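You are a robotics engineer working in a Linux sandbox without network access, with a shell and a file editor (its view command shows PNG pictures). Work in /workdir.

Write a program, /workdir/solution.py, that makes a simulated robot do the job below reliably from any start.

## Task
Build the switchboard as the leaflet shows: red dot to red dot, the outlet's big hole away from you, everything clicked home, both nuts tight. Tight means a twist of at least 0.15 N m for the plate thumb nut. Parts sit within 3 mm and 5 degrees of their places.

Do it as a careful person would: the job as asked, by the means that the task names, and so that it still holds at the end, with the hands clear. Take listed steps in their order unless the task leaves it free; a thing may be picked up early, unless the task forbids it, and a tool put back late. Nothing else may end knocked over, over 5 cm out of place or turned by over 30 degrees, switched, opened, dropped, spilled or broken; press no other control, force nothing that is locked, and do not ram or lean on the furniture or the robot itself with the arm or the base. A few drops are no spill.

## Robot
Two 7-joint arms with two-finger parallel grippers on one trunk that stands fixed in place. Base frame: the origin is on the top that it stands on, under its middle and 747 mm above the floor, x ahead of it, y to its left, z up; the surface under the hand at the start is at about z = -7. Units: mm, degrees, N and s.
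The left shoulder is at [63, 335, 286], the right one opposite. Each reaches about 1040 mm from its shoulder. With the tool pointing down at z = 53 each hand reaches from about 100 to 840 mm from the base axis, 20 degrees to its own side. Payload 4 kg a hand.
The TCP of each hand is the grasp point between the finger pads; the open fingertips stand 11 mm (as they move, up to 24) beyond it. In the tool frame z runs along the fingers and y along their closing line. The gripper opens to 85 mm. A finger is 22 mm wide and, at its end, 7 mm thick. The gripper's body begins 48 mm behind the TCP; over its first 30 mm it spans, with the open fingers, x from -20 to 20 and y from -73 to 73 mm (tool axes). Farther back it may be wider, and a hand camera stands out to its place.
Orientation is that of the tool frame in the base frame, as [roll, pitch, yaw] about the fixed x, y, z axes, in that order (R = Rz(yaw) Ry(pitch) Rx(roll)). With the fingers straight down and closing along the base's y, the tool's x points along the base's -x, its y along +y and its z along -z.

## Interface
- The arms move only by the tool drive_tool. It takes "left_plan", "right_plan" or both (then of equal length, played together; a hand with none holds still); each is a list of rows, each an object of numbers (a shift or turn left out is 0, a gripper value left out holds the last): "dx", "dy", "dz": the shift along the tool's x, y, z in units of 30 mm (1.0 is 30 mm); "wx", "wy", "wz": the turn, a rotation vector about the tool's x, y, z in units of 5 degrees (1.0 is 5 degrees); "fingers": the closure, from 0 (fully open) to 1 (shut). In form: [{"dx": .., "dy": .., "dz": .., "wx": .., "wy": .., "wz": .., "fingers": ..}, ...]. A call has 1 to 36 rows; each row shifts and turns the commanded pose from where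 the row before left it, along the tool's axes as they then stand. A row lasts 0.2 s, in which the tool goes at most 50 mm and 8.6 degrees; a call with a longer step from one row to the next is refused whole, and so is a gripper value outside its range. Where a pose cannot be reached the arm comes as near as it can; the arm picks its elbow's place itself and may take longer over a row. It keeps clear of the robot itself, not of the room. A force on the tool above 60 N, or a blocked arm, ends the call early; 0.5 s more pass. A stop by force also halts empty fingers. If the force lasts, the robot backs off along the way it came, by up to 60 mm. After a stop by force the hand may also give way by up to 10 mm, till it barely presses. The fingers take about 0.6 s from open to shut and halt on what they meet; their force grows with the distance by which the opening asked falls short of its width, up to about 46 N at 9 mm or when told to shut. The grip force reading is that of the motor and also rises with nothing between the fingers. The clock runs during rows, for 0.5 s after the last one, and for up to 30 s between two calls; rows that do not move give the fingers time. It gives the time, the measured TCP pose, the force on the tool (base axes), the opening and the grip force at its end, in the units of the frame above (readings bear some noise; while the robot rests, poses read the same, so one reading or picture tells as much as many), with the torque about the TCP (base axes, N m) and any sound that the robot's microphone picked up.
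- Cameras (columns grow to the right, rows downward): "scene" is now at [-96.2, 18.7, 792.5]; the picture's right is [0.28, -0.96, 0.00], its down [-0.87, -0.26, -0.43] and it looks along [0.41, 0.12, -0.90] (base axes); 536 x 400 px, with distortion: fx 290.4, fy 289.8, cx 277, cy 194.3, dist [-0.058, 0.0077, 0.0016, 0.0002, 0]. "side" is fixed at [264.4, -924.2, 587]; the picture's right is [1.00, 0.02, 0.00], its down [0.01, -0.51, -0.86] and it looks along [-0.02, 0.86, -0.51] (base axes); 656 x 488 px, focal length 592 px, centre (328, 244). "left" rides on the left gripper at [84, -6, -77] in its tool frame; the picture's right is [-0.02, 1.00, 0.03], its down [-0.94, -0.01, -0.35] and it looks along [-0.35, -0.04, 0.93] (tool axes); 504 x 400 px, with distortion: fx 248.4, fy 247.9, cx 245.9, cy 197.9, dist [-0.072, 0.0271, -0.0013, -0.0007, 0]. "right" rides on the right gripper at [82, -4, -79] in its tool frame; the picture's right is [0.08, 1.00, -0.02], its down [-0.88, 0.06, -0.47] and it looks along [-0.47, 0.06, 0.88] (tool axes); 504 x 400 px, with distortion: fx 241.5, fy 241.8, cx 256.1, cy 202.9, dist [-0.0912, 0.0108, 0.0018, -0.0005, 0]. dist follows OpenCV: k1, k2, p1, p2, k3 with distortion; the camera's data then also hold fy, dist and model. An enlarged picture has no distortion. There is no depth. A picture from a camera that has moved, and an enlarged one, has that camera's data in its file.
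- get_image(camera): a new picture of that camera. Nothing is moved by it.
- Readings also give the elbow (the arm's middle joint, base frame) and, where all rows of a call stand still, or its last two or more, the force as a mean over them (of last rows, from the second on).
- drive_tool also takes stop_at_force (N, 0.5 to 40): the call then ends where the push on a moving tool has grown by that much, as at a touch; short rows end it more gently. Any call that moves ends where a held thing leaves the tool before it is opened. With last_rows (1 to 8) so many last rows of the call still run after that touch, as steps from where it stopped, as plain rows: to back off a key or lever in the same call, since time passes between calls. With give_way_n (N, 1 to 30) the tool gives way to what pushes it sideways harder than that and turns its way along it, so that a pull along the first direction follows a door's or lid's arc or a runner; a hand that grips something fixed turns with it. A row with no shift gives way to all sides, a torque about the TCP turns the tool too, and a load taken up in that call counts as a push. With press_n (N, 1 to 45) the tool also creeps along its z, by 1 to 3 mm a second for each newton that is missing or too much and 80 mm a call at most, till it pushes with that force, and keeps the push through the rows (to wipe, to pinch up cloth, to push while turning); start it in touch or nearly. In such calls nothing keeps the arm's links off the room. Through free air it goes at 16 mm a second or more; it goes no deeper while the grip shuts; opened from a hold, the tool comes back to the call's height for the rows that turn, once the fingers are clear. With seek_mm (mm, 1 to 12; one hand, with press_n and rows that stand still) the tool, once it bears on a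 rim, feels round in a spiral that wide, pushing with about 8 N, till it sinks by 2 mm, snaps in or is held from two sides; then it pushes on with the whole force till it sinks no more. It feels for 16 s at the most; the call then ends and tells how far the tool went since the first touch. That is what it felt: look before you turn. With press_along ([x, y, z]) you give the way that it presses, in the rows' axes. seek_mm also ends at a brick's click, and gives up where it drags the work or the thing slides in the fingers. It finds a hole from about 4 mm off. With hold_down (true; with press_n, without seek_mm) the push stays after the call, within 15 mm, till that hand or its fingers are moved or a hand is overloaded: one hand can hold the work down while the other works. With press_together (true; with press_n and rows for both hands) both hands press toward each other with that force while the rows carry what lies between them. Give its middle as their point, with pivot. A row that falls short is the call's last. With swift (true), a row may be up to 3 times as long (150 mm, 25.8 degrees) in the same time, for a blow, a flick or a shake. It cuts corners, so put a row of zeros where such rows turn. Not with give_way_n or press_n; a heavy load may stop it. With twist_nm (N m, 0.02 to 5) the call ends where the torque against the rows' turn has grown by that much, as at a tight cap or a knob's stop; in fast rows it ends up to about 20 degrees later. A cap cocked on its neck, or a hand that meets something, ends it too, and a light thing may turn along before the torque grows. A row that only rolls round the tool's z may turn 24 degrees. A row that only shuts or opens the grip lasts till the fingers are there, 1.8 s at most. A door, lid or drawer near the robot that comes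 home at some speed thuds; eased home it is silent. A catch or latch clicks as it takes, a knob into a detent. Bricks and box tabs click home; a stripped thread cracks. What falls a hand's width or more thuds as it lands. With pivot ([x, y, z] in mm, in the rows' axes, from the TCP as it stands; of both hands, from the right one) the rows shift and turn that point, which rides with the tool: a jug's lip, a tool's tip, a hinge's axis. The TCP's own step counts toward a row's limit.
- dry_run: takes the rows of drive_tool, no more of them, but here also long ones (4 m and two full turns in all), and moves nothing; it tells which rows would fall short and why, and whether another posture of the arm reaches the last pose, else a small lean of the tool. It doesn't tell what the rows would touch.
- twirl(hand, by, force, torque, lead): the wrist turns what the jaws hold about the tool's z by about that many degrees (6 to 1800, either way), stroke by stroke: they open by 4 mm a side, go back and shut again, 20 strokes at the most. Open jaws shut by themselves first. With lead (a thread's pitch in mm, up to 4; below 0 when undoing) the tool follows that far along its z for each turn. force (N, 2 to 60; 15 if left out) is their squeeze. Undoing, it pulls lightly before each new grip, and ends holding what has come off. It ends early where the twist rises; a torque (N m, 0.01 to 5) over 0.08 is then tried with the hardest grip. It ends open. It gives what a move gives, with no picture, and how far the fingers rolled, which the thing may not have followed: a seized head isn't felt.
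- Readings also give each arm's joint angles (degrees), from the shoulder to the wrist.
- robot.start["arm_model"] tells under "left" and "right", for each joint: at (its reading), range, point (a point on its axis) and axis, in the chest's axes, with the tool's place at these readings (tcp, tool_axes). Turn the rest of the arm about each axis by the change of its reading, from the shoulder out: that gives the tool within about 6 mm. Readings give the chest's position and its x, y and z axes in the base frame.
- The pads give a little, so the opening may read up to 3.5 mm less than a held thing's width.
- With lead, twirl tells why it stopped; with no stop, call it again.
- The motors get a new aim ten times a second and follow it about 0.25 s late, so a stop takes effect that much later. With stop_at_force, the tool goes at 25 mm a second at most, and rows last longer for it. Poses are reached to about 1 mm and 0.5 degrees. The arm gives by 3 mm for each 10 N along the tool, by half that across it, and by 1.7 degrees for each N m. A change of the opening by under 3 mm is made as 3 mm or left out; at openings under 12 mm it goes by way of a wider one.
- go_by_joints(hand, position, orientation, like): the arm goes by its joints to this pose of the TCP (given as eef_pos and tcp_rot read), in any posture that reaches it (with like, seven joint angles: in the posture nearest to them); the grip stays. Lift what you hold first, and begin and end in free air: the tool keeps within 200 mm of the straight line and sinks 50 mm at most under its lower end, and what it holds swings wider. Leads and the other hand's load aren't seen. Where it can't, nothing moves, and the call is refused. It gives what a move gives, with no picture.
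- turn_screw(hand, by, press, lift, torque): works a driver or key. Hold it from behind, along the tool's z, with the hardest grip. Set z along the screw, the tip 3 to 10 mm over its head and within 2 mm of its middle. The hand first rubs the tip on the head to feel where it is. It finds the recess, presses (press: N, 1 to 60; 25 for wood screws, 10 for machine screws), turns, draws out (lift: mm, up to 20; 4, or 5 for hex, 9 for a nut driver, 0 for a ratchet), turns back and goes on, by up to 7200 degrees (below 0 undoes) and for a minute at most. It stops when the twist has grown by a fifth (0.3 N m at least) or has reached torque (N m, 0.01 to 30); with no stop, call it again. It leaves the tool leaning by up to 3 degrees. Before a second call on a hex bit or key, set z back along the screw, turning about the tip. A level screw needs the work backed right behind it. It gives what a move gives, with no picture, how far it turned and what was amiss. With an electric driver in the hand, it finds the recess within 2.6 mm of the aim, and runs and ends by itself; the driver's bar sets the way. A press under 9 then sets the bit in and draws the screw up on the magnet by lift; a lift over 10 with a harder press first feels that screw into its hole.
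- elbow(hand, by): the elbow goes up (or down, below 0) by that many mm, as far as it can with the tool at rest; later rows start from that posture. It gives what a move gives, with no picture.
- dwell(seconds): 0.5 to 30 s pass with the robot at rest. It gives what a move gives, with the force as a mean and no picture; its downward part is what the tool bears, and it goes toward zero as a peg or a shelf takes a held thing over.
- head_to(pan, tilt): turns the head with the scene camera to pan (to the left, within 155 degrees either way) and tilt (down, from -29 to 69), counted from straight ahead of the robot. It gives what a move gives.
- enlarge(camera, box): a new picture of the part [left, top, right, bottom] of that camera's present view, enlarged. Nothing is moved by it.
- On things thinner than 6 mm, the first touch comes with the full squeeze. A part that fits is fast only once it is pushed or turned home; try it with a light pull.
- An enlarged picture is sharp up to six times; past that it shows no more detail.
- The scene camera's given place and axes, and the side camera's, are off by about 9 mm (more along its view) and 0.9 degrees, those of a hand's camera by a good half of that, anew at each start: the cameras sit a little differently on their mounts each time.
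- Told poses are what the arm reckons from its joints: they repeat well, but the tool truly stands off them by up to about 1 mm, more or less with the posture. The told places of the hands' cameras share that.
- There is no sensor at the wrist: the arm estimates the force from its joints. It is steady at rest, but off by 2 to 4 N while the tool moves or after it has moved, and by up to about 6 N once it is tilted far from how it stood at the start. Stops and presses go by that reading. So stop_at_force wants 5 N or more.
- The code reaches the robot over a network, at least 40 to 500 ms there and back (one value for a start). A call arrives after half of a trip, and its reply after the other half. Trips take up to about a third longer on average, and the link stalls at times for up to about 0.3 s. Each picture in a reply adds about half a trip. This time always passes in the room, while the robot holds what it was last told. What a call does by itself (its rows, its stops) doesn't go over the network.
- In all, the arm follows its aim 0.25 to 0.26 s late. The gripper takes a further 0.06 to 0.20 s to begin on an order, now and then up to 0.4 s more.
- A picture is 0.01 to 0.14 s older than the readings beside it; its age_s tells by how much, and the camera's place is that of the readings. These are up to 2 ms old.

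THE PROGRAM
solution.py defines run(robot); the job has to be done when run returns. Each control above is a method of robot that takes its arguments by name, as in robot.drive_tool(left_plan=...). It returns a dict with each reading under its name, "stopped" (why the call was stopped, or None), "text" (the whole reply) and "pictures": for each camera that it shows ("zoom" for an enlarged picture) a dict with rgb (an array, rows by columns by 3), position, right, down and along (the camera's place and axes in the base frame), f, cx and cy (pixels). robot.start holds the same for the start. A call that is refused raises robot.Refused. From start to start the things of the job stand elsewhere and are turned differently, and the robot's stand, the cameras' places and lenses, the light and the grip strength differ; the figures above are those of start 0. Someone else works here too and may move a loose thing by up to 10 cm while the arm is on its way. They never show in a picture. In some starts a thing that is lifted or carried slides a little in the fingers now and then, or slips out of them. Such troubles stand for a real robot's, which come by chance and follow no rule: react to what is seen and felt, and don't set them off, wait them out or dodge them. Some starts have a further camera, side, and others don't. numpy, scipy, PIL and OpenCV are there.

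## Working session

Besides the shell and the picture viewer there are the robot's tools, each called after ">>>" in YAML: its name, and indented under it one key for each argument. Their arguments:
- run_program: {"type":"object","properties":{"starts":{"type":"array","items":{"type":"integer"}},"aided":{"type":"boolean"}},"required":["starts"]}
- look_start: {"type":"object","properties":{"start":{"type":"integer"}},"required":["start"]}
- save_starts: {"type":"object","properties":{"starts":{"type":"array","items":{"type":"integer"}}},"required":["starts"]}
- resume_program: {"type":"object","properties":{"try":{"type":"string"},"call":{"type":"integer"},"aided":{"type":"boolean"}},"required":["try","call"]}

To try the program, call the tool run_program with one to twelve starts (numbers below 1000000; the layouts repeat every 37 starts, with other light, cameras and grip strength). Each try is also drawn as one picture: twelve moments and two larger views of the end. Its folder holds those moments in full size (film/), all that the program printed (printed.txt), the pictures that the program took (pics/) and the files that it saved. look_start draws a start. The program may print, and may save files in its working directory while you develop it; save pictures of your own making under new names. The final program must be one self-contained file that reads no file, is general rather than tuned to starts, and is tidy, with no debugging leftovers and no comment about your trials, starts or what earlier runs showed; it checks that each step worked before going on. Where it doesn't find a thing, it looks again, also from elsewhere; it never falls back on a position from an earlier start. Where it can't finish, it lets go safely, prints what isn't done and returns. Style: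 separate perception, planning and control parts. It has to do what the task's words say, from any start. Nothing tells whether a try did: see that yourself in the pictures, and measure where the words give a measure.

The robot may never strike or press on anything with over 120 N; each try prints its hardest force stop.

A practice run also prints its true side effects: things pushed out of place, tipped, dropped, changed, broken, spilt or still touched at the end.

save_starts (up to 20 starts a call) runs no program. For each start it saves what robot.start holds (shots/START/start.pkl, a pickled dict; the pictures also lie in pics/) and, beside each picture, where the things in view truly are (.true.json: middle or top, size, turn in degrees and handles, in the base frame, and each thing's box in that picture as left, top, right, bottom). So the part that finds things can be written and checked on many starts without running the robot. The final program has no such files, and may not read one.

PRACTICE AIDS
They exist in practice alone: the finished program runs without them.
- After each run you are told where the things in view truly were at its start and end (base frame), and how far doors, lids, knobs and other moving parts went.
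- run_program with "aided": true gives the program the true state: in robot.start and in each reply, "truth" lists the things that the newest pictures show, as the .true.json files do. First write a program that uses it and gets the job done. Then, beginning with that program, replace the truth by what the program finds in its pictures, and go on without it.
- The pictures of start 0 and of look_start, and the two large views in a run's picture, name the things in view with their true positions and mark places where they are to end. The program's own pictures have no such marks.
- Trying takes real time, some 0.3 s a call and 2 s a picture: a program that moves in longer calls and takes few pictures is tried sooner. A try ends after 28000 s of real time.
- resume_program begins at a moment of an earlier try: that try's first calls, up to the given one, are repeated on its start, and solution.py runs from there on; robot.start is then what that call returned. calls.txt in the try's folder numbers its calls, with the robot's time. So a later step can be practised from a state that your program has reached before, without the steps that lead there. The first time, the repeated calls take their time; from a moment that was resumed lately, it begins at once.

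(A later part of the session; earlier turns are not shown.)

```bash
cd /workdir && cat src/e_fit.py src/g_recognise.py
```

```text
def first_hits(view, scene, pixels):
    """Colour, distance and face normal of what a scene of (pose, solids) shows at these pixels."""
    rays = view.rays(pixels)
    colour = np.full(len(rays), "table", dtype="U8")
    distance, normal = np.full(len(rays), np.inf), np.zeros_like(rays)
    for pose, solids in scene:
        eye, local = apply(inverse(pose), view.eye), rays @ pose[:3, :3]
        for solid in solids:
            corners = view.project(apply(pose, solid.corners))
            near = np.flatnonzero(np.all((pixels >= corners.min(axis=0)) & (pixels <= corners.max(axis=0)), axis=1))
            if len(near):
                reach, face = solid.hit(eye, local[near])
                nearer = reach < distance[near]
                hits = near[nearer]
                colour[hits], distance[hits], normal[hits] = solid.colour, reach[nearer], face[nearer] @ pose[:3, :3].T
    return colour, distance, normal


class Outline:
    """Points along the edges that a shape shows in a view, and where the picture has them."""

    SPACING = 7.0

    def __init__(self, view, pose, solids):
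        self.view = view
        rows = []
        for index, solid in enumerate(solids):
            world = apply(pose, solid.core)
            pixels, depths = view.project(world), view.depth(world)
            if depths.min() < 5:
                continue
            hull = cv2.convexHull(pixels.astype(np.float32), returnPoints=False)[:, 0]
            edges = {tuple(sorted(pair)) for pair in zip(hull, np.roll(hull, 1))} | set(solid.creases)
            for a, b in edges:
                count = min(int(norm(pixels[b] - pixels[a]) / self.SPACING + 0.75), 400)
                share = (np.arange(count) + 0.5) / max(count, 1)
                share = share * depths[a] / (share * depths[a] + (1 - share) * depths[b])
                normal = unit((pixels[b] - pixels[a])[::-1] * [1, -1])
                normal *= 1 if normal @ (pixels[a] - pixels.mean(axis=0)) >= 0 else -1
                points = solid.core[a] + share[:, None] * (solid.core[b] - solid.core[a])
                rows.append(np.column_stack([points, np.tile([*normal, solid.fillet, index, a, b], (count, 1)), share]))
        self.rows = np.vstack(rows) if rows else np.zeros((0, 10))
        self.keep(view.shows(self.pixels(pose), 4))
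        self.keep(self._visible(pose, solids))
        self.found = self.pixels(pose)
        self.weight = np.zeros(len(self.rows))

    def keep(self, which):
        self.rows = self.rows[which]

    def pixel_size(self, pose, scale=1.0):
        return self.view.depth(apply(pose, self.rows[:, :3] * scale)) / self.view.focal[0]

    def pixels(self, pose, scale=1.0):
        rounding = self.rows[:, 5] * scale / self.pixel_size(pose, scale)
        return self.view.project(apply(pose, self.rows[:, :3] * scale)) + self.rows[:, 3:5] * rounding[:, None]

    def _visible(self, pose, solids):
        """Edges that nothing hides and that part two colours or two differently lit faces."""
        scene = [(pose, solids)] + self.view.others
        pixels, normals = self.pixels(pose), self.rows[:, 3:5]
        own = norm(apply(pose, self.rows[:, :3]) - self.view.eye)
        own_colour = np.array([solid.colour for solid in solids])[self.rows[:, 6].astype(int)]
        inside = 1.5 + 1.8 * (own_colour == "mirror") / self.pixel_size(pose)
        beyond = 1.5 + 0.45 * self.rows[:, 5] / self.pixel_size(pose)
        colour, distance, face = (np.split(values, 2) for values in first_hits(
            self.view, scene, np.vstack([pixels - inside[:, None] * normals, pixels + beyond[:, None] * normals])))
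        sharp = np.array([bool(solid.creases) for solid in solids])[self.rows[:, 6].astype(int)]
        unhidden = (colour[0] == own_colour) & (np.maximum(*distance) > own - 2.5)
        return unhidden & ((colour[0] != colour[1]) | (sharp & (np.sum(face[0] * face[1], axis=1) < 0.5)))

    def search(self, pose, reach):
        """Looks across each edge, up to reach mm away, for the strongest step in colour."""
        if not len(self.rows):
            return
        pixels, normals = self.pixels(pose), self.rows[:, 3:5]
        span = int(max(reach / np.median(self.pixel_size(pose)), 3.0)) + 2
        offsets = np.arange(-span, span + 1.0)
        across = pixels[:, None] + normals[:, None] * offsets[:, None]
        along = (normals[:, ::-1] * [1, -1])[:, None]
        profile = np.mean([self.view.sample(self.view.opponent, across + k * along) for k in (-3, -1, 1, 3)], axis=0)
        step = norm(profile[:, 2:] - profile[:, :-2])
        contrast = step / np.sqrt(profile[:, 1:-1, 0] + 20)
        peak = (step[:, 1:-1] >= step[:, :-2]) & (step[:, 1:-1] >= step[:, 2:])
        merit = peak * np.minimum(contrast[:, 1:-1], 1.5) * (1 - 0.6 * (offsets[2:-2] / span) ** 2)
        rows, best = np.arange(len(step)), merit.argmax(axis=1) + 1
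        fine = peak_offset(step[rows, best - 1], step[rows, best], step[rows, best + 1])
        self.found = pixels + normals * (offsets[best + 1] + fine)[:, None]
        self.weight = np.clip((merit.max(axis=1) - 0.2) / 0.6, 0, 1)

    def errors(self, pose, scale=1.0):
        """Distance in mm of each edge point from where it was found."""
        return np.sum((self.pixels(pose, scale) - self.found) * self.rows[:, 3:5], axis=1) * self.pixel_size(pose, scale)


class Fit:
    """A pose fitted to pictures; `support` is the share of the edges that they confirm."""

    def __init__(self, views, solids, pose, slack, reaches=(3.0, 1.5, 0.8), frame=None, scale_slack=0.0):
        """slack: how far (mm, degrees) the pose may shift along and turn about the axes of frame."""
        frame = shift(*pose[:3, 3]) if frame is None else frame
        within = inverse(frame) @ pose
        slack = np.append(slack, scale_slack)
        free = np.flatnonzero(slack)
        values = np.zeros(7)

        def pose_of(v):
            return frame @ shift(*v[:3]) @ turn(*v[3:6]) @ within

        def errors(v):
            return np.concatenate([o.errors(pose_of(v), (1 + v[6]) / drawn) for o in outlines])

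        for reach in reaches:
            drawn = 1 + values[6]
            shape = [solid.scaled(drawn) for solid in solids] if values[6] else solids
            outlines = [Outline(view, pose_of(values), shape) for view in views]
            for outline in outlines:
                outline.search(pose_of(values), reach)
            weight = np.concatenate([outline.weight for outline in outlines])
            size = np.concatenate([outline.pixel_size(pose_of(values)) for outline in outlines])
            start, error = values.copy(), errors(values)
            jacobian = np.column_stack([(errors(values + 1e-3 * np.eye(7)[i]) - error) / 1e-3 for i in free])
            for tolerance in np.geomspace(reach / 2, reach / 5, 8):
                left = error + jacobian @ (values - start)[free]
                trust = weight / (1 + (left / np.maximum(tolerance, 0.7 * size)) ** 2) ** 2 / (0.5 + 2 * size) ** 2
                normal = jacobian.T @ (jacobian * trust[:, None]) + np.diag(slack[free] ** -2.0)
                values[free] -= np.linalg.solve(normal, jacobian.T @ (trust * left) + values[free] / slack[free] ** 2)
        self.pose, self.scale = pose_of(values), 1 + values[6]
        self.outlines = outlines
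        confirmed = (np.abs(errors(values)) < 0.25 + 1.2 * size) & (weight > 0.15)
        self.count = int(confirmed.sum())
        self.support = self.count / max(len(confirmed), 20)


# Logarithmic ranges: brightness against the table's and blueness, first on upright faces, which mirror
# the table, then on level ones, which in shadow look like upright ones; last the greenness.
LOOKS = {
    "white": ((-0.5, 3.0), (-0.15, 0.12), (0.3, 3.0), (-0.12, 0.1), (-0.03, 0.03)),
    "dark": ((-4.0, -0.85), (-0.1, 0.35), (-2.0, -0.35), (-0.1, 0.1), (-0.05, 0.06)),
    "hole": ((-4.0, -0.6), (-1.0, 0.4), (-4.0, -0.5), (-1.0, 0.4), (-0.2, 0.2)),
    "pocket": ((-4.0, -0.6), (-3.0, 0.2), (-4.0, 2.0), (-3.0, -0.2), (0.0, 1.0)),
    "steel": ((-0.8, 0.6), (-0.12, 0.3), (-0.3, 1.5), (-0.12, 0.08), (-0.04, 0.04)),
    "mirror": ((-0.9, 0.6), (-0.12, 0.4), (-0.6, 1.2), (-0.12, 0.2), (-0.06, 0.06)),
    "grey": ((-1.5, -0.4), (-0.15, 0.2), (-0.3, 0.4), (-0.07, 0.07), (-0.04, 0.04)),
    "cream": ((-0.7, 0.5), (-0.4, -0.12), (-0.2, 1.0), (-0.3, -0.08), (-0.02, 0.12)),
    "green": ((-2.0, 1.0), (0.0, 0.7), (-1.0, 1.0), (-0.1, 0.5), (0.16, 2.0)),
    "blue": ((-2.0, 1.0), (0.5, 3.0), (-1.0, 1.0), (0.5, 3.0), (-0.3, 0.16)),
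    "red": ((-2.0, 1.0), (-3.0, 0.0), (-1.0, 1.0), (-3.0, -0.2), (-2.0, -0.22)),
    "wood": ((-2.0, 0.0), (-1.2, -0.1), (-1.2, 0.4), (-1.3, -0.25), (-0.2, 0.12)),
    "brass": ((-2.0, 2.0), (-3.0, -0.4), (-1.0, 2.0), (-3.0, -0.3), (0.0, 1.0)),
    "print": ((-4.0, 3.0), (-3.0, 3.0), (-4.0, 3.0), (-3.0, 3.0), (-3.0, 3.0)),
}
COLOURS = np.array(sorted([*LOOKS, "table"]))
TELLING_AREA = 70.0  # mm2 in one view by which two modules have to differ to be told apart


class Evidence:
    """How much better each colour would explain each bit of a view than the known things do."""

    STRIDE = 3

    def __init__(self, view):
        self.view = view
        coarse = np.s_[::self.STRIDE, ::self.STRIDE]
        colours = view.colours
        light, blue, green, table, wood = (layer[coarse].ravel() for layer in (
            colours.light, colours.blue, colours.green, colours.table, colours.wood))
        self.shape = view.clear[coarse].shape
        self.pixels = np.indices(self.shape)[::-1].reshape(2, -1).T * float(self.STRIDE)

        def within(values, limits, soft):
            return ramp(values, limits[0] - soft, limits[0]) * ramp(values, limits[1] + soft, limits[1])

        def match(colour):
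            if colour == "table":
                return [np.maximum(table * ramp(light, -1.2, -0.8), wood / 2)] * 2
            looks = LOOKS[colour]
            upright, level = (within(light, looks[k], 0.3) * within(blue, looks[k + 1], 0.1) for k in (0, 2))
            return np.array([upright, np.maximum(level, 0.7 * upright)]) * within(green, looks[4], 0.06)

        matches = np.array([match(colour) for colour in COLOURS])
        colour, self.distance, normal = first_hits(view, view.others, self.pixels)
        known = matches[COLOURS.searchsorted(colour), :, np.arange(len(colour))].max(axis=1)
        self.gains = (matches - np.maximum(known, 0.15)) * view.clear[coarse].ravel()

    def oddness(self, kinds):
        """A picture of how much each bit looks like a part of these kinds that isn't known yet."""
        colours = {solid.colour for kind in kinds for solid in kind.solids[:2]} - {"mirror"}
        odd = self.gains[COLOURS.searchsorted(list(colours))].max(axis=(0, 1)).reshape(self.shape)
        return np.kron(odd.clip(0), np.ones((self.STRIDE,) * 2, np.float32))[:self.view.size[1], :self.view.size[0]]

    def rough_scores(self, kind, poses, share):
        """The area that a part would explain at each pose, from a share of its specks."""
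        points, normals, colours = (values[:int(share * len(values))] for values in kind.specks)
        local = inverse(self.view.pose) @ poses
        seen = apply(local, points)
        cells = np.rint((seen[..., :2] / seen[..., 2:] * self.view.focal + self.view.centre) / self.STRIDE)
        inside = np.all((cells >= 0) & (cells < self.shape[::-1]), axis=-1)
        index = np.where(inside, cells @ [1, self.shape[1]], 0).astype(int)
        distance = np.sqrt(np.einsum("npi,npi->np", seen, seen))
        eyes = -np.einsum("ni,nij->nj", local[:, :3, 3], local[:, :3, :3])
        area = np.maximum(eyes @ normals.T - np.sum(points * normals, axis=1), 0) / distance
        level = poses[:, 2, :3] @ unit(normals).T > 0.75
        gain = self.gains[COLOURS.searchsorted(colours), level.astype(int), index]
        return np.sum(gain * area * (inside & (distance < self.distance[index] + 2)), axis=1) / share

    def score(self, kind, pose):
        """The area that a part at a pose explains, and the area that it shows."""
        colour, distance, normal = first_hits(self.view, [(pose, kind.solids)], self.pixels)
        shown = np.flatnonzero((distance < self.distance + 2) & self.view.shows(self.pixels))
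        area = (self.STRIDE * self.view.depth(pose[:3, 3]) / self.view.focal[0]) ** 2
        gain = self.gains[COLOURS.searchsorted(colour[shown]), (normal[shown, 2] > 0.75).astype(int), shown]
        return np.array([gain.sum(), len(shown)]) * area


class Sighting:
    """A guess at a part, fitted to the edges in some views, and how well the views bear it out."""

    def __init__(self, evidence, kind, pose, slack, axes=np.eye(4)):
        frame = axes.copy()
        frame[:3, 3] = apply(pose, kind.middle)
        fit = Fit([each.view for each in evidence], kind.solids, pose, slack, (2.5, 1.2, 0.8), frame)
        self.kind, self.pose, self.support = kind, fit.pose, fit.support
        score, area = sum(each.score(kind, fit.pose) for each in evidence)
        self.match = score / max(area, 100.0)
        self.merit = score * (0.3 + self.support)
        self.quality = self.support + max(self.match, 0)
        self.edges = fit.count * fit.support

    @property
    def sure(self):
        return self.match > 0.35 and self.support > 0.68

    @property
    def likely(self):
        return self.support > np.interp(self.match, (0, 0.2), (0.78, 0.58))


def climb(evidence, kind, seeds, spread, keep, axes=np.eye(4)):
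    """Improves the best of some poses by chance steps of some spread along and about the axes.

    Returns the best score and pose.
    """
    def scores_of(poses, share):
        chunks = np.array_split(poses, len(poses) // 120 + 1)
        return sum(np.concatenate([each.rough_scores(kind, chunk, share) for chunk in chunks]) for each in evidence)

    chance = np.random.default_rng(0)
    poses = seeds[np.argsort(-scores_of(seeds, 0.2))[:keep]]
    for size in np.geomspace(1, 0.15, 9):
        tries = max(24, 90 // len(poses))
        steps = chance.normal(size=(len(poses) * tries, 6)) * spread * size
        steps[::tries] = 0
        moved = np.repeat(poses @ shift(*kind.middle), tries, axis=0)
        moved[:, :3, :3] = turns(steps[:, 3:] @ axes[:3, :3].T)[:, :3, :3] @ moved[:, :3, :3]
        moved[:, :3, 3] += steps[:, :3] @ axes[:3, :3].T
        moved = moved @ shift(*-kind.middle)
        scores = scores_of(moved, 0.35 if size > 0.4 else 1.0).reshape(-1, tries)
        best = np.arange(len(poses)) * tries + scores.argmax(axis=1)
        poses = moved[best[np.argsort(-scores.max(axis=1))[:max(2, int(0.75 * len(poses)))]]]
    return scores.max(), poses[0]


def scattered(pose, kind, spread, count):
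    """Poses strewn about one, up to some spread along and about its level axes."""
    steps = np.random.default_rng(0).uniform(-1, 1, (count, 6)) * spread
    frame = shift(*apply(pose, kind.middle)) @ turn(z=heading(pose[:3, 0]))
    return frame @ turns(steps[:, 3:], steps[:, :3]) @ inverse(frame) @ pose


def lying_like(pose, kind):
    """The pose of a part that is turned like this one and lies on the origin."""
    centred = shift(*-apply(pose, kind.middle)) @ pose
    return shift(z=-apply(centred, kind.corners)[:, 2].min()) @ centred


def resting_poses(kind, point):
    """For each face that a part can lie on, poses turned every way about a point of its support."""
    faces = [np.eye(4), turn(x=90), turn(x=180)] + ([turn(y=90), turn(y=-90), turn(x=-90)] if kind.turns else [])
    places = turns([(0, 0, yaw) for yaw in range(0, 360, 20) for _ in range(5)],
                   point + np.tile([(0, 0, 0), (6, 0, 0), (-6, 0, 0), (0, 6, 0), (0, -6, 0)], (18, 1)))
    return [places @ lying_like(face, kind) for face in faces]


def look_alikes(part, kinds):
    """The kinds and poses that look much like a part."""
    kind = part.kind
    if not kind.in_row:
        changes = [np.eye(4), turn(y=180)]
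    else:
        changes = [turn(z=angle) for angle in range(0, 360, 90 if kind.size[0] > kind.size[1] else 180)]
    return itertools.product([other for other in kinds if np.array_equal(other.grip_size, kind.grip_size)],
                             [part.pose @ shift(*kind.middle) @ change @ shift(*-kind.middle) for change in changes])


def recognise(views, kinds, wanted, point, anyhow=False):
    """The likeliest small part that lies flat on a point, or else leans there anyhow.

    A module whose face can't be made out is taken for one of the wanted kinds.
    """
    def sighting(kind, pose):
        tilt = 5 if anyhow or kind.turns else 0.1
        return Sighting(evidence, kind, pose, (3, 3, 1, tilt, tilt, 6))

    evidence = [Evidence(view) for view in views]
    starts = sorted(((kind, seeds) for kind in kinds for seeds in resting_poses(kind, point)),
                    key=lambda start: -sum(each.rough_scores(*start, 0.2) for each in evidence).max())
    guesses = [(*climb(evidence, kind, seeds, (3.5, 3.5, 0.5, 0, 0, 10), 4), kind) for kind, seeds in starts[:16]]
    if anyhow:
        places = point + np.random.default_rng(0).uniform((-9, -9, -8), (9, 9, 30), (3000, 3))
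        for kind in kinds:
            seeds = poses_of(Rotation.random(3000, 0), places) @ shift(*-kind.middle)
            guesses.append((*climb(evidence, kind, seeds, (3, 3, 3, 12, 12, 12), 50), kind))
    guesses.sort(key=lambda guess: -guess[0])
    best = max((sighting(kind, pose) for _, pose, kind in guesses[:6]), key=lambda each: each.merit)
    alike = list(look_alikes(best, kinds))
    if best.kind.in_row:
        return sighting(*max(alike, key=lambda guess: sum(each.score(*guess)[0] + TELLING_AREA * (guess[0] in wanted)
                                                          for each in evidence)))
    if best.kind.turns is None:
        upright, sideways, upended = resting_poses(best.kind, np.append(apply(best.pose, best.kind.middle)[:2], point[2]))
        alike += [(best.kind, pose) for pose in (upright[0], upended[0], *sideways[::5])]
    found = sorted((sighting(*guess) for guess in alike), key=lambda each: -each.edges)
    return max((sighting(each.kind, each.pose) for each in found[:4]),
               key=lambda each: each.edges * (1 + 0.03 * each.pose[2, 2]))


def follow(views, part, slack, axes=np.eye(4)):
    """A sighting of a part that should be within about some slack of its pose."""
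    evidence = [Evidence(view) for view in views]
    sighting = Sighting(evidence, part.kind, part.pose, np.divide(slack, 5), axes)
    if sighting.support < 0.85:
        _, pose = climb(evidence, part.kind, np.array([part.pose] * 4), np.array(slack), 4, axes)
        if part.kind.turns is None:
            pose = pose @ turn(z=-turn_of(inverse(part.pose) @ pose)[2])
        others = [Sighting(evidence, part.kind, start, slack, axes) for start in (part.pose, pose)]
        return max(sighting, *others, key=lambda each: each.quality + 0.05 * (each is sighting))
    return sighting


def follow_down(views, part, depth, slack, axes=np.eye(4)):
    """The best sighting of a part that may have sunk straight down by up to some depth."""
    sightings = []
    for z in np.linspace(0, depth, int(depth / (1.5 * slack[2])) + 2):
        sightings.append(follow(views, Part(part.kind, shift(z=-z) @ part.pose), slack, axes))
        if sightings[-1].support > 0.84:
            break
    return max(sightings, key=lambda each: each.quality)


def mistaken(view, part, kinds):
    """Whether a view shows a module of another kind than thought, or one that is the other way round."""
    evidence = Evidence(view)
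    best = max(evidence.score(*guess)[0] for guess in look_alikes(part, kinds))
    return part.kind.in_row and best > evidence.score(part.kind, part.pose)[0] + TELLING_AREA


def measure_box(views, pose):
    """The support, the box's pose and the kit's scale, from close views of the box's ends."""
    evidence, found = [Evidence(view) for view in views], []
    for scale in np.arange(0.9, 1.12, 0.03):
        kind = make_kinds(scale)["box"]
        seeds = scattered(shift(z=(scale - 1) * BOX_HEIGHT) @ pose, kind, (20, 10, 3, 0, 0, 2), 300)
        _, start = climb(evidence, kind, seeds, (4, 2, 1, 0, 0, 0.5), 4)
        fit = Fit(views, kind.solids, start, (4, 4, 3, 0, 0, 1), (5, 3, 1.5, 0.8), start, 0.03)
        found.append((fit.support, fit.pose, scale * fit.scale))
    return max(found, key=lambda each: each[0])


def find_long_part(views, part):
    """The likeliest pose of the grid or the plate, which has been moved or has fallen from where it was."""
    evidence = [Evidence(view) for view in views]
    seeds = np.vstack([scattered(part.pose, part.kind, (110, 110, 6, 8, 0, 25), 4000),
                       scattered(shift(z=-25) @ part.pose, part.kind, (25, 35, 35, 30, 10, 10), 4000)])
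    return climb(evidence, part.kind, seeds, (10, 4, 4, 8, 2, 2), 40, part.pose)[1]


def measure_long_part(views, part):
    """A sighting of the grid or the plate from close views of its ends."""
    evidence = [Evidence(view) for view in views]
    seeds = scattered(part.pose, part.kind, (6, 5, 7, 14, 1, 1.5), 800)
    _, pose = climb(evidence, part.kind, seeds, (2, 2, 2, 4, 0.7, 0.7), 8, part.pose)
    if part.kind.name in DOT_X:
        pose = red_dot_first(views, Part(part.kind, pose))
    best = Sighting(evidence, part.kind, pose, (3, 3, 3, 5, 1, 1), pose)
    for step in np.random.default_rng(0).uniform(-1, 1, (16, 6)) * (2, 3, 4, 4, 0.7, 0.5):
        if best.support < 0.88:
            other = Sighting(evidence, part.kind, best.pose @ shift(*step[:3]) @ turn(*step[3:]), (3, 3, 3, 5, 1, 1), pose)
            best = max(best, other, key=lambda each: each.quality)
    return best
```

```bash
cd /workdir && cat src/h_scene.py src/q_look.py src/s_job.py
```

```text
class Scene:
    """What is known of the table and of the things on it.

    `parts` lists neither what a hand holds nor what is `lost`. `free` is where parts may be laid down.
    """

    def __init__(self, plan, kinds, box_pose):
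        self.level, self.top, self.kinds = plan.level, plan.top, kinds
        self.small_kinds = [kind for kind in kinds.values() if not kind.long]
        self.box = Part(kinds["box"], box_pose, fitted=True)
        self.parts, self.lost, self.false_places = [self.box], [], []
        self.furnish(plan)

    def furnish(self, plan, guesses=()):
        self.furniture = plan.furniture([*self.parts, *guesses])
        self.free = Plan.grown(self.top, -40)
        for part in self.parts:
            self.free &= ~Plan.footprint(part.corners)

    def named(self, name):
        return [part for part in self.parts if part.kind.name == name]

    def loose(self, name):
        return [part for part in self.named(name) if not part.fitted]

    def surplus(self, name):
        """How many more parts of a kind are known than the kit has."""
        return len(self.named(name)) - sum(step.name == name for step in STEPS)

    def missing(self, long):
        return [kind for name, kind in self.kinds.items() if kind.long == long and self.surplus(name) < 0]

    def note(self, sighting):
        """Adds the part of a sighting if that is to be believed, and tells whether it is."""
        log('note', sighting.kind.name, apply(sighting.pose, sighting.kind.middle), round(angle_between(sighting.pose[:3, 2], UP)), f'm {sighting.match:.2f} s {sighting.support:.2f}', check(sighting))
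        part = Part(sighting.kind, sighting.pose)
        believed = sighting.likely and Plan.at(self.furniture, part.middle) < part.middle[2] + 100
        self.parts += [part] * int(believed)
        return believed

    def lose(self, part):
        self.parts = [other for other in self.parts if other is not part]
        self.lost.append(part)

    def heights(self, without=None):
        heights = self.furniture.copy()
        for part in self.parts:
            if part is not without:
                stand_on(heights, part.pose, part.kind.solids)
        return heights

    def supports(self):
        """The heights at which a small part would come to lie. It doesn't pass through the grid's windows."""
        heights = cv2.medianBlur(self.heights(), 5)
        for grid in self.named("grid"):
            stand_on(heights, grid.pose, [Solid(grid.kind.corners, "grey")])
        return heights

    def dress(self, views, *without):
        """Tells the views which known things they may show."""
        for view in views:
            view.others = [(part.pose, part.kind.solids) for part in self.parts if part not in without]
        return views

    def seat(self, step):
        """The pose of a step's part when it is fitted."""
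        base = self.named(step.base)[0]
        return base.pose @ shift(step.x * base.kind.scale, 0, step.z * base.kind.scale)

    def align(self, views, base):
        """Corrects the pose of the box, or of the grid with all that is clicked into it, from some views.

        Edges across the row lie close together, so the fit is begun from several places along it.
        """
        base = self.named(base)[0]
        clicked = [step.name for step in STEPS if step.clicks and step.base == base.kind.name]
        group = [base] + [part for part in self.parts if part.fitted and part.kind.name in clicked]
        solids = [solid.moved(inverse(base.pose) @ part.pose) for part in group for solid in part.kind.solids]
        self.dress(views, *group)
        fit = max((Fit(views, solids, start, (1.5, 1.5, 0.3, 0, 0, 0.4), (2.0, 1.0, 0.6), start)
                   for start in [base.pose, *(self.box.pose @ shift(x) for x in (-1.2, 0, 1.2))]),
                  key=lambda fit: fit.support - 0.02 * gap(fit.pose, self.box.pose)[0] ** 2)
        log('align', base.kind.name, (inverse(base.pose) @ fit.pose)[:3, 3], round(turn_of(inverse(base.pose) @ fit.pose)[2], 2), round(fit.support, 2), fit.count)
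        if fit.support > 0.5:
            change = fit.pose @ inverse(base.pose)
            for part in self.parts if base is self.box else group:
                part.pose = change @ part.pose if part.fitted else part.pose
        return fit.support > 0.5

    def forget_moved(self, views):
        """Drops the loose parts that the views show to be no longer at their places."""
        for part in [part for part in self.parts if not part.fitted]:
            showing = [view for view in views if view.shows(view.project(part.corners), 2).mean() > 0.7
                       and angle_between(view.eye - part.middle, UP) < 50]
            if showing:
                view = min(showing, key=lambda view: norm(view.eye - part.middle))
                score, area = Evidence(*self.dress([view], part)).score(part.kind, part.pose)
                log('still', part.kind.name, round(score / max(area, 1), 2))
                if area > 200 and score < 0.25 * area:
                    self.lose(part)

    def odd_places(self, views):
        """Points of the table, or of things on it, where the views show something like a missing small part."""
        kinds, points = self.missing(long=False), Plan.points()
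        points[..., 2] = self.supports()
        odd = Plan.blend(self.dress(views), points + 12 * UP, lambda view: [Evidence(view).oddness(kinds)])[0]
        tall = self.furniture > self.level + 13
        trunk = Plan.grown(stand_on(np.full(Plan.SHAPE, -9, np.float32), np.eye(4), TRUNK) > 0, 8)
        odd = cv2.GaussianBlur(odd * (Plan.grown(self.top, -10) & ~tall & ~trunk), (0, 0), 6 / Plan.CELL)
        odd *= np.interp(Plan.depth_in(self.top & ~(tall & (points[..., 0] > 200))), (0, 70), (0.45, 1))
        for place in self.false_places:
            odd[norm(points[..., :2] - place[:2]) < 30] *= 0.4
        places = []
        while odd.max() > 0.13 and len(places) < 24:
            cell = np.unravel_index(odd.argmax(), odd.shape)
            distance = norm(points[..., :2] - points[cell][:2])
            weights = np.maximum(odd - 0.4 * odd[cell], 0)[distance < 26]
            places.append(np.append(np.average(points[distance < 26], 0, weights)[:2], points[cell][2]))
            log('odd', places[-1], round(float(odd[cell]), 2))
            odd *= ramp(norm(points[..., :2] - places[-1][:2]), 28, 48)
        return places


def rough_scene(plan):
    """A scene with the box alone, taken a little larger than usual, where a plan shows it."""
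    kinds = make_kinds(1.04)
    pose = plan.locate(kinds["box"])
    return Scene(plan, kinds, shift(z=plan.level + BOARD_HEIGHT + BOX_HEIGHT) @ pose)


class Crew:
    """Both arms. One works at a time, while the other waits out at its own side."""

    PARKING = 90

    def __init__(self, robot):
        self.link = Link(robot)
        self.arms = [Arm(self.link, name) for name in HANDS]
        self.scene = None
        self.working = None

    def unfold(self):
        """Brings the arms from any posture to where they wait."""
        for arm in self.arms:
            arm.move(shift(z=max(400 - arm.aim[2, 3], 0)) @ arm.aim)
            arm.set_fingers(85)
        for arm in sorted(self.arms, key=lambda arm: arm.side * arm.aim[1, 3]):
            arm.take_posture(sweep_pose(arm, 20, 400))
            arm.swing(20, self.PARKING)

    def engage(self, arm):
        """Makes room for an arm, or for none."""
        if self.working not in (arm, None):
            self.park(self.working)
        self.working = arm
        return arm

    def park(self, arm):
        goal, room = sweep_pose(arm, self.PARKING), Room(self.scene)
        if not arm.travel(goal, room) and not any(arm.travel(sweep_pose(arm, bearing), room) and arm.travel(goal, room)
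                                                  for bearing in (0, -45, 45)):
            arm.take_posture(shift(z=max(330 - arm.aim[2, 3], 0)) @ arm.aim)
            arm.take_posture(goal)

    def by_ease(self, point):
        """The arms, first the one that gets to a point more easily."""
        def cost(arm):
            distance = norm((point - arm.model.shoulder)[:2])
            return max(distance - 480, 0) + 0.5 * max(250 - distance, 0) + 70 * (arm is not self.working)

        return sorted(self.arms, key=cost)


class Lookout:
    """Moves the hands' cameras about to find and measure things."""

    def __init__(self, crew):
        self.crew = crew
        self.offsets = itertools.cycle((11, 5, -5))

    @property
    def scene(self):
        return self.crew.scene

    def sweep(self, arm, offset=0):
        """Wide views from an arc about the arm's column."""
        self.crew.engage(None)
        views, bearing = [], Crew.PARKING
        for stop in np.linspace(115, -60, 9) + offset:
            arm.swing(bearing, stop)
            views.append(arm.photograph())
            bearing = stop
        self.crew.working = arm
        if not arm.palette:
            arm.swing(bearing, Crew.PARKING)
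            self.crew.working, arm.palette = None, Palette(views)
            for view in views:
                view.palette = arm.palette
                view.cover(np.eye(4), TRUNK + SHOULDERS)
        return views

    def visit(self, arm, room, poses, target, span):
        """A view of the target from the first of these poses that the arm gets to."""
        for pose in poses[:40:4]:
            if self.crew.engage(arm).travel(pose, room):
                return arm.photograph(target, span)
        raise NoView(f"the {arm.name} hand finds no view of the place")

    def look_at(self, target, span, earlier):
        """A view of span mm about a target, from another direction than the earlier ones."""
        room = Room(self.scene)
        for arm in self.crew.by_ease(target):
            poses = Viewpoints(arm, room, target, (max(200, 0.7 * span), 340)).unlike(earlier, target)
            with contextlib.suppress(NoView):
                return self.visit(arm, room, poses, target, span)
        raise NoView("no hand finds a view of the place")

    def look_round(self, target, span, count, earlier=()):
        """So many views of a target from different directions, with the earlier ones."""
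        views = list(earlier)
        while len(views) < count:
            views.append(self.look_at(target, span, views))
        return views

    def look_at_ends(self, pose, x, z, span):
        """Two views of each end of a long thing."""
        ends = apply(pose, [(-x, 0, z), (x, 0, z)])
        side = self.crew.working.side if self.crew.working else 1
        return [view for end in sorted(ends, key=lambda end: -side * end[1]) for view in self.look_round(end, span, 2)]

    def survey(self):
        """Finds the table, the box and the kit, and calibrates the cameras on the way."""
        sweeps = [self.sweep(arm) for arm in self.crew.arms]
        views = sum(sweeps, [])
        self.crew.scene = rough_scene(Plan(views, -5.0))
        label_height = self.calibrate()
        for arm, sweep in zip(self.crew.arms, sweeps):
            arm.calibration.correct(sweep)
        plan = Plan(views, label_height - BOARD_HEIGHT)
        self.crew.scene = rough_scene(plan)
        pose, scale = self.find_box()
        plan.level = pose[2, 3] - (BOX_HEIGHT + BOARD_HEIGHT) * scale
        self.crew.scene = Scene(plan, make_kinds(scale), pose)
        self.find_long_parts(plan)
        self.find_small_parts(views)
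        if self.scene.missing(long=False) or self.scene.missing(long=True):
            self.search_table()

    def calibrate(self):
        """Finds how the arms and their cameras truly sit from the lettering on the board, and gives its height."""
        arms, room = self.crew.arms, Room(self.scene)
        label = min((self.scene.box.pose @ shift(place * PITCH, LETTERING_Y, -BOX_HEIGHT) for place in (-3, 3.8)),
                    key=lambda pose: abs(pose[1, 3]))
        target, views = label[:3, 3], [[] for _ in arms]
        for count in (12, 17, 24):
            for arm, own in zip(arms, views):
                choice = Viewpoints(arm, room, target + 3 * UP, (150, 350), 32)
                while len(own) < count:
                    own.append(self.visit(arm, room, choice.most_varied(own) if own else choice.unlike(own, target),
                                          target, 150))
            calibrations, height, error = calibrate([arm.model for arm in arms], views, label)
            log('calib', *((c.mount[:3, 3], turn_of(c.mount), (c.zeros * 100).astype(int)) for c in calibrations), round(height, 2), round(error, 2))
            if error < 0.6:
                for arm, calibration in zip(arms, calibrations):
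                    arm.calibration = calibration
                return height
        raise Trouble("the cameras couldn't be calibrated")

    def find_box(self):
        """The box's pose and the kit's scale."""
        views = []
        for x in (165, 150, 180):
            views += self.look_at_ends(self.scene.box.pose, x, 26, 170)
            support, pose, scale = measure_box(views, self.scene.box.pose)
            log('box', pose[:3, 3], round(heading(pose[:3, 0]), 2), round(scale, 4), round(support, 2))
            if support > 0.88 - len(views) / 50:
                return pose, scale
        raise Trouble("the box wasn't found")

    def find_long_parts(self, plan):
        guesses = []
        for kind in self.scene.missing(long=True):
            pose = plan.locate(kind, self.scene.parts + guesses)
            guesses.append(Part(kind, shift(z=self.scene.level + 6) @ pose))
        self.scene.furnish(plan, guesses)
        for guess in guesses:
            self.inspect_long(guess)
        self.scene.furnish(plan)

    def find_small_parts(self, views, near=None):
        """Inspects what the views show of missing small parts, the clearest places first, from side to side."""
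        places = self.scene.odd_places(views) if self.scene.missing(long=False) else []
        places = [place for place in places if near is None or norm(place - near) < 220]
        patience = len(self.scene.false_places) + 6
        while places and self.scene.missing(long=False) and len(self.scene.false_places) < patience:
            wanted = -sum(self.scene.surplus(kind.name) for kind in self.scene.missing(long=False))
            side = self.crew.working.side if self.crew.working else 1
            batch = sorted(places[:wanted], key=lambda place: -side * place[1])
            self.scene.false_places += [place for place in batch if not self.inspect_small(place)]
            del places[:wanted]

    def inspect_long(self, guess):
        with contextlib.suppress(NoView):
            views = self.scene.dress(self.look_at_ends(guess.pose, 140 * guess.kind.scale, 12, 130))
            self.scene.note(measure_long_part(views, guess))

    def inspect_small(self, place):
        """Looks closely at a place, and tells whether a small part was found there."""
        kinds, wanted = self.scene.small_kinds, self.scene.missing(long=False)
        try:
            views = self.scene.dress(self.look_round(place + 12 * UP, 85, 2))
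            sighting = recognise(views, kinds, wanted, place)
            if not sighting.sure and sighting.match > 0.1 and sighting.support > 0.2:
                views = self.scene.dress(self.look_round(place + 12 * UP, 100, 3, views))
                sighting = recognise(views, kinds, wanted, place, anyhow=True)
        except NoView:
            return False
        return self.scene.note(sighting)

    def search_near(self, part):
        """Looks for a lost part about the place where it last was."""
        target = part.middle
        target[2] = Plan.at(self.scene.supports(), target) + 15
        if not part.kind.long:
            views = self.scene.dress(self.look_round(target, 110, 2))
            sighting = follow_down(views, part, np.clip(part.middle[2] - target[2] + 15, 0, 60), (3, 3, 4, 5, 5, 5))
            if sighting.support > 0.8 and self.scene.note(sighting):
                return
        views = self.look_round(target, 420, 3)
        self.scene.forget_moved(views)
        if part.kind.long:
            self.inspect_long(Part(part.kind, find_long_part(self.scene.dress(views), part)))
        self.find_small_parts(views, target)

    def search_table(self):
        """Looks over the whole table again, from other places than before."""
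        offset = next(self.offsets)
        views = [view for arm in self.crew.arms for view in self.sweep(arm, offset)]
        self.scene.forget_moved(views)
        self.scene.parts = [part for part in self.scene.parts if part.fitted or self.scene.surplus(part.kind.name) <= 0]
        if self.scene.missing(long=True):
            self.find_long_parts(Plan(views, self.scene.level))
        self.find_small_parts(views)

    def find(self, name):
        """The loose parts of a kind. What is lost is first looked for nearby, then everywhere."""
        while self.scene.lost:
            part = self.scene.lost.pop()
            if self.scene.surplus(part.kind.name) < 0:
                self.search_near(part)
        if not self.scene.loose(name):
            self.search_table()
        if not self.scene.loose(name):
            raise Trouble(f"the {name} is nowhere to be seen")
        return self.scene.loose(name)

    def measure(self, part, base):
        """A sighting of a part from close by, about where it is thought to be on a base, which is measured too."""
        if part.kind.long:
            views = self.look_at_ends(part.pose, 150 * part.kind.scale, 26, 130)
        else:
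            views = self.look_round(part.middle + 15 * UP, 100, 2)
        self.scene.align(views, base)
        slack = (2, 2, 3, 4, 1, 0.5) if part.kind.long else (2, 2, 3, 4, 4, 3)
        return follow(self.scene.dress(views, part), part, slack, part.pose)


# =============================================================================
# The job
# =============================================================================

def do_step(fitter, step):
    """Fits a step's part, trying anew after each trouble, and tells whether that worked."""
    seat, troubles = fitter.scene.seat(step), 0
    for _ in range(16):
        try:
            parts = sorted(fitter.lookout.find(step.name),
                           key=lambda part: (turns_to_go(part.pose), gap(part.pose, seat)[0]))
            if fitter.advance(parts[troubles // 4 % len(parts)], step, troubles):
                return True
        except Trouble as trouble:
            print(f"Trying again: {trouble}.")
            troubles += 1
            with contextlib.suppress(Trouble):
                fitter.recover(step)
    return False


def run(robot):
    crew = Crew(robot)
    lookout = Lookout(crew)
    to_do = list(STEPS)
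    try:
        crew.unfold()
        lookout.survey()
        fitter = Fitter(crew, lookout)
        while to_do and do_step(fitter, to_do[0]):
            del to_do[0]
        crew.engage(None)
    except Trouble as trouble:
        print(f"Stopped: {trouble}.")
    print("Not done: " + ", ".join(step.name for step in to_do) if to_do else "The switchboard is built.")
```

```bash
cd /workdir && cat src/r_handle.py
```

```text
class Fitter:
    """Takes parts up, lays them down and fits them."""

    HOVER = 55.0
    # Shifts along and across the row, and turns, that are tried when a part doesn't enter its seat.
    NUDGES = [(0, 0, 0), (0, 0, 0), (1, 0, 0), (-1, 0, 0), (0, 0, 0.3), (0, 0, -0.3), (0, 0.8, 0), (0, -0.8, 0)]

    def __init__(self, crew, lookout):
        self.crew, self.lookout, self.scene = crew, lookout, crew.scene
        self.snaps_before_step = crew.link.snaps

    def advance(self, part, step, whim):
        """Makes the next move of a part toward its seat, and tells whether that was meant to fit it."""
        seat = self.scene.seat(step)
        for move in Planner(self.crew, part, seat).moves(whim):
            arm, grasp = self.crew.engage(move.arm), move.grasp
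            log('move', step.name, arm.name, round(move.cost, 1), 'final' if move.final else move.place[:3, 3], 'lean', round(angle_between(grasp.pose[:3, 2], -UP)), 'w', round(grasp.width), round(grasp.opening), 'togo', turns_to_go(move.place))
            if arm.travel(grasp.above(self.HOVER), Room(self.scene), then=[grasp.pose]):
                break
        else:
            if not self.has_entered(part, step):
                self.drag_out(part, whim)
            raise Trouble(f"no hand can take the {step.name} as it lies")
        arm.set_fingers(grasp.opening)
        self.confirm(arm, part, grasp)
        self.grip(arm, part, grasp)
        if move.final:
            self.fit(arm, step, inverse(seat) @ move.place)
        elif self.lift(arm):
            self.lay_down(arm, move.place)
        else:
            raise Trouble(f"the {step.name} is stuck")
        return move.final

    def drag_out(self, part, whim):
        """Draws a part away from what stands beside it. It then has to be found anew."""
        for arm, start, end in Planner(self.crew, part).drags(whim):
            self.crew.engage(arm).set_fingers(0)
            if arm.travel(shift(z=self.HOVER) @ start, Room(self.scene), then=[start, end]):
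                self.scene.lose(part)
                arm.trim(shift(z=20) @ start)
                if arm.feel(shift(z=-12) @ start, 2.5) and arm.aim[2, 3] < start[2, 3] + 4:
                    arm.press(8, shift(z=arm.aim[2, 3] - start[2, 3]) @ end)
                log('dragged', start[:3, 3], end[:3, 3], arm.pose[:3, 3], round(angle_between(start[:3, 2], -UP)))
                arm.rise(self.HOVER)
                return

    def confirm(self, arm, part, grasp):
        """Checks from just above it that a part is still there, and moves the grasp along with it."""
        views = self.scene.dress([arm.photograph(part.middle, 400 if part.kind.long else 95)], part)
        slack = (4, 3, 0, 2, 0.3, 1) if part.kind.long else (4, 4, 0, 4, 4, 8)
        sighting = follow(views, part, slack, turn(z=heading(part.pose[:3, 0])))
        change = sighting.pose @ inverse(part.pose)
        log('confirm', apply(change, part.middle) - part.middle, turn_of(change), f'm {sighting.match:.2f} s {sighting.support:.2f}', check(sighting))
        part.pose = sighting.pose if sighting.likely else part.pose
        if not sighting.likely or mistaken(*views, part, self.scene.kinds.values()):
            self.scene.lose(part)
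            raise Trouble(f"the {part.kind.name} isn't where it was")
        if np.any(np.greater(gap(grasp.pose, change @ grasp.pose), (6, 12))):
            raise Trouble(f"the {part.kind.name} has shifted")
        grasp.pose = change @ grasp.pose

    def grip(self, arm, part, grasp):
        arm.trim(grasp.above(28))
        if arm.feel(grasp.pose, 4, 8) and gap(arm.pose, grasp.pose)[0] > 3:
            self.scene.lose(part)
            raise Trouble(f"the fingers met something beside the {part.kind.name}")
        arm.set_fingers(0)
        log('grip', round(arm.width - grasp.width, 1), (inverse(arm.pose) @ grasp.pose)[:3, 3], arm.read('ft_force'), arm.read('finger_force'))
        if not grasp.agrees_with(arm.width):
            self.scene.lose(part)
            arm.set_fingers(grasp.opening)
            raise Trouble(f"the fingers didn't get the {part.kind.name}")
        missed = inverse(arm.pose) @ grasp.pose
        grasp.within = shift(missed[0, 3], 0, missed[2, 3]) @ turn(y=turn_of(missed)[1]) @ grasp.within
        self.scene.parts.remove(part)
        arm.load = grasp

    @staticmethod
    def lift(arm):
        """Lifts the held part clear, unless it is stuck, and tells whether it came."""
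        if arm.feel(shift(z=10) @ arm.aim, 3, 12):
            return False
        arm.rise(15)
        return True

    def carry(self, arm, place, height):
        """Brings the held part so high above a place."""
        goal = place @ inverse(arm.load.within)
        if not arm.travel(shift(z=height) @ goal, Room(self.scene), then=[goal]):
            raise Trouble(f"the {arm.name} hand finds no way with the {arm.load.kind.name}")

    def check_load(self, arm):
        """Sees how the held part sits in the fingers by now."""
        held = arm.held
        views = self.scene.dress([arm.photograph(held.middle, 400 if held.kind.long else 80)])
        slack = (2, 1, 3, 1, 3, 0.5) if held.kind.long else (2, 1, 2, 1, 6, 1)
        sighting = follow_down(views, held, 4 if held.kind.long else 11, slack, turn(z=heading(arm.pose[:3, 1]) - 90))
        change = inverse(arm.pose) @ sighting.pose @ inverse(arm.load.within)
        log('load', (inverse(arm.pose) @ sighting.pose)[:3, 3] - arm.load.within[:3, 3], turn_of(change), f'm {sighting.match:.2f} s {sighting.support:.2f}', check(sighting))
        if sighting.likely:
            arm.load.within = inverse(arm.pose) @ sighting.pose

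    def lay_down(self, arm, place):
        self.carry(arm, place, 20)
        goal = place @ inverse(arm.load.within)
        arm.trim(shift(z=10) @ goal, 1.0)
        touched = arm.feel(shift(z=-3) @ goal, 1.0)
        log('laid', touched, arm.pose[:3, 3] - goal[:3, 3], arm.read('ft_force'))
        self.release(arm, Part(arm.load.kind, place))

    def release(self, arm, part):
        opening, arm.load = arm.load.opening, None
        self.scene.parts.append(part)
        arm.set_fingers(opening)
        arm.rise(self.HOVER)
        return part

    def fit(self, arm, step, spin):
        """Puts the held part into its seat, turned by spin, and makes it fast there."""
        snaps = arm.link.snaps
        if (step.name == "nut" or not self.has_entered(arm.held, step)) and self.lift(arm):
            self.insert(arm, step, spin)
        elif misfit(arm.held, self.scene.seat(step))[0] > 5:
            raise Trouble(f"the {step.name} is stuck")
        if step.clicks:
            self.click_home(arm, step, snaps)
        elif step.name == "nut":
            self.tighten(arm, step)
        else:
            self.settle(arm, step)

    def height(self, part, step):
        """How far a part is above its seat."""
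        return part.pose[2, 3] - self.scene.seat(step)[2, 3]

    def has_entered(self, part, step):
        """Whether a part stands the right way round in its seat, if not all the way down."""
        aside, above = misfit(part, self.scene.seat(step))
        return aside < 4 and above < part.kind.entered

    def insert(self, arm, step, spin):
        """Lowers the held part into its seat, feeling round for it where it bears on the rim."""
        kind = arm.load.kind
        self.carry(arm, self.scene.seat(step) @ spin, kind.entry + 24)
        for x, y, yaw in self.NUDGES:
            self.check_load(arm)
            view = arm.photograph(self.scene.seat(step)[:3, 3], 400 if kind.long else 170)
            view.cover(arm.held.pose, kind.solids)
            self.scene.align([view], step.base)
            goal = self.scene.seat(step) @ shift(x, y) @ turn(z=yaw) @ spin @ inverse(arm.load.within)
            if arm.feel(shift(z=kind.entry + 4) @ goal, 4, 10):
                raise Trouble(f"something is in the way of the {step.name}")
            arm.trim(shift(z=kind.entry + 3) @ goal, 0.25 if kind.long else 0.5)
            log('trimmed', arm.pose[:3, 3] - goal[:3, 3], turn_of(arm.pose @ inverse(goal)))
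            touched = arm.feel(shift(z=-1) @ goal)
            log('felt', touched, (inverse(self.scene.seat(step)) @ arm.held.pose)[:3, 3], arm.read('ft_force'), arm.read('moment'))
            for options in [{}] + [{"seek_mm": 3}] * (kind.name != "nut"):
                if self.height(arm.held, step) > kind.entered:
                    arm.press(12, **options)
                    log('sought', options, (inverse(self.scene.seat(step)) @ arm.held.pose)[:3, 3])
            if self.height(arm.held, step) <= kind.entered:
                return
            if arm.feel(shift(z=kind.entry + 16) @ goal, 3, 12):
                break
        raise Trouble(f"the {step.name} doesn't go into its place")

    def click_home(self, arm, step, snaps):
        """Presses a part till it snaps, first in the grip, then with shut fingers."""
        for force in (22, 34, 45):
            if arm.link.snaps == snaps:
                arm.press(force)
                log('pressed', force, (inverse(self.scene.seat(step)) @ arm.held.pose)[:3, 3])
        part = arm.held
        if arm.link.snaps > snaps and self.height(part, step) < 4:
            self.accept(part, step)
        self.release(arm, part)
        if not part.fitted:
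            self.push(arm, Part(part.kind, self.scene.seat(step)))
            self.verify(part, step, 2.5 if arm.link.snaps > self.snaps_before_step else 0.8)

    def push(self, arm, part):
        """Presses on the top of a part with shut fingers."""
        top = [*part.pose[:2, 3], part.corners[:, 2].max() + tip_reach(0)]
        goal = pointing_down(top, heading(arm.aim[:3, 0]))
        arm.set_fingers(0)
        if arm.travel(shift(z=20) @ goal, Room(self.scene), then=[goal]):
            arm.trim(shift(z=8) @ goal)
            if arm.feel(shift(z=-8) @ goal):
                arm.press(45)
            log('pushed', arm.pose[:3, 3] - goal[:3, 3])
            arm.rise(self.HOVER)
        arm.set_fingers(85)

    def settle(self, arm, step):
        """Beds the grid or the plate."""
        arm.press(15)
        log('pressed', (inverse(self.scene.seat(step)) @ arm.held.pose)[:3, 3])
        self.verify(self.release(arm, arm.held), step, 2.8)

    def tighten(self, arm, step):
        """Screws the held nut down, with the hand as upright as it can be, till it takes the torque without turning."""
        part, width, arm.load = arm.held, arm.load.width, None
        self.scene.parts.append(part)
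        arm.set_fingers(width + 10)
        upright = pointing_down([*self.scene.seat(step)[:2, 3], arm.aim[2, 3]], heading(arm.aim[:3, 0]))
        reached = np.isfinite(arm.model.postures(upright[None])[1][0]) and arm.can_follow([upright])
        hold, tight = upright if reached else arm.aim, False
        for _ in range(7):
            arm.trim(hold @ turn(z=heading((inverse(hold) @ arm.aim)[:3, 0])))
            rolled, stopped = arm.screw(900, 0.25)
            log('twirl', reached, rolled, stopped, arm.pose[:3, 3] - hold[:3, 3], turn_of(arm.pose @ inverse(hold)), arm.width)
            sunk = shift(z=-np.clip(self.height(part, step), 0, LEAD * rolled / 360))
            part.pose, hold = sunk @ part.pose, sunk @ hold
            resists = "torque asked for" in str(stopped)
            tight = resists and rolled < 30
            if tight or (stopped and not resists):
                break
            if resists:
                arm.screw(30, 0.34)
        arm.rise(self.HOVER)
        arm.set_fingers(width + 20)
        if not tight:
            self.scene.lose(part)
            raise Trouble("the nut doesn't get tight")
        self.verify(part, step, 2.2)

    def verify(self, part, step, tolerance):
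        """Counts a part as fitted if it is seen in its seat, at most so much too high."""
        sighting = self.lookout.measure(part, step.base)
        part.pose = sighting.pose
        aside, above = misfit(part, self.scene.seat(step))
        log('verify', step.name, tolerance, round(aside, 1), round(above, 1), f'm {sighting.match:.2f} s {sighting.support:.2f}', check(sighting))
        if not sighting.likely:
            self.scene.lose(part)
        if not (sighting.likely and aside < 4 and above < tolerance):
            raise Trouble(f"the {step.name} isn't home")
        self.accept(part, step)

    def accept(self, part, step):
        part.pose, part.fitted = self.scene.seat(step), True
        self.snaps_before_step = self.crew.link.snaps

    def recover(self, step):
        """Lays down what the working hand still holds, and brings the hand up into free air."""
        arm = self.crew.working or self.crew.arms[0]
        if arm.load and arm.load.agrees_with(arm.width):
            with contextlib.suppress(Trouble):
                self.put_aside(arm, step)
        if arm.load:
            self.let_go(arm)
        arm.aim = arm.pose
        lack = max(30 - Room(self.scene).spare(arm.aim, arm.width), self.scene.level + 100 - arm.aim[2, 3])
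        arm.rise(np.clip(lack, 0, 100))

    def put_aside(self, arm, step):
        """Lays the held part on a free spot, or leaves it where it is if it sits in its seat or is stuck."""
        low = Room(self.scene).spare(arm.pose, arm.width, arm.load) < 3
        if self.has_entered(arm.held, step) or (low and not self.lift(arm)):
            self.release(arm, arm.held)
            return
        for place in Planner(self.crew, arm.held).places_aside(arm):
            goal = place @ inverse(arm.load.within)
            if arm.travel(shift(z=20) @ goal, Room(self.scene), then=[goal]):
                self.lay_down(arm, place)
                return

    def let_go(self, arm):
        """Gives up a load that is gone, or lowers it till it rests and opens the fingers."""
        part, arm.load = arm.held, None
        self.scene.lose(part)
        if arm.width > 5:
            arm.feel(shift(z=-max(Room(self.scene).spare(arm.aim, arm.width), 0.5)) @ arm.aim, 3, 7)
            arm.set_fingers(arm.width + 12)
```

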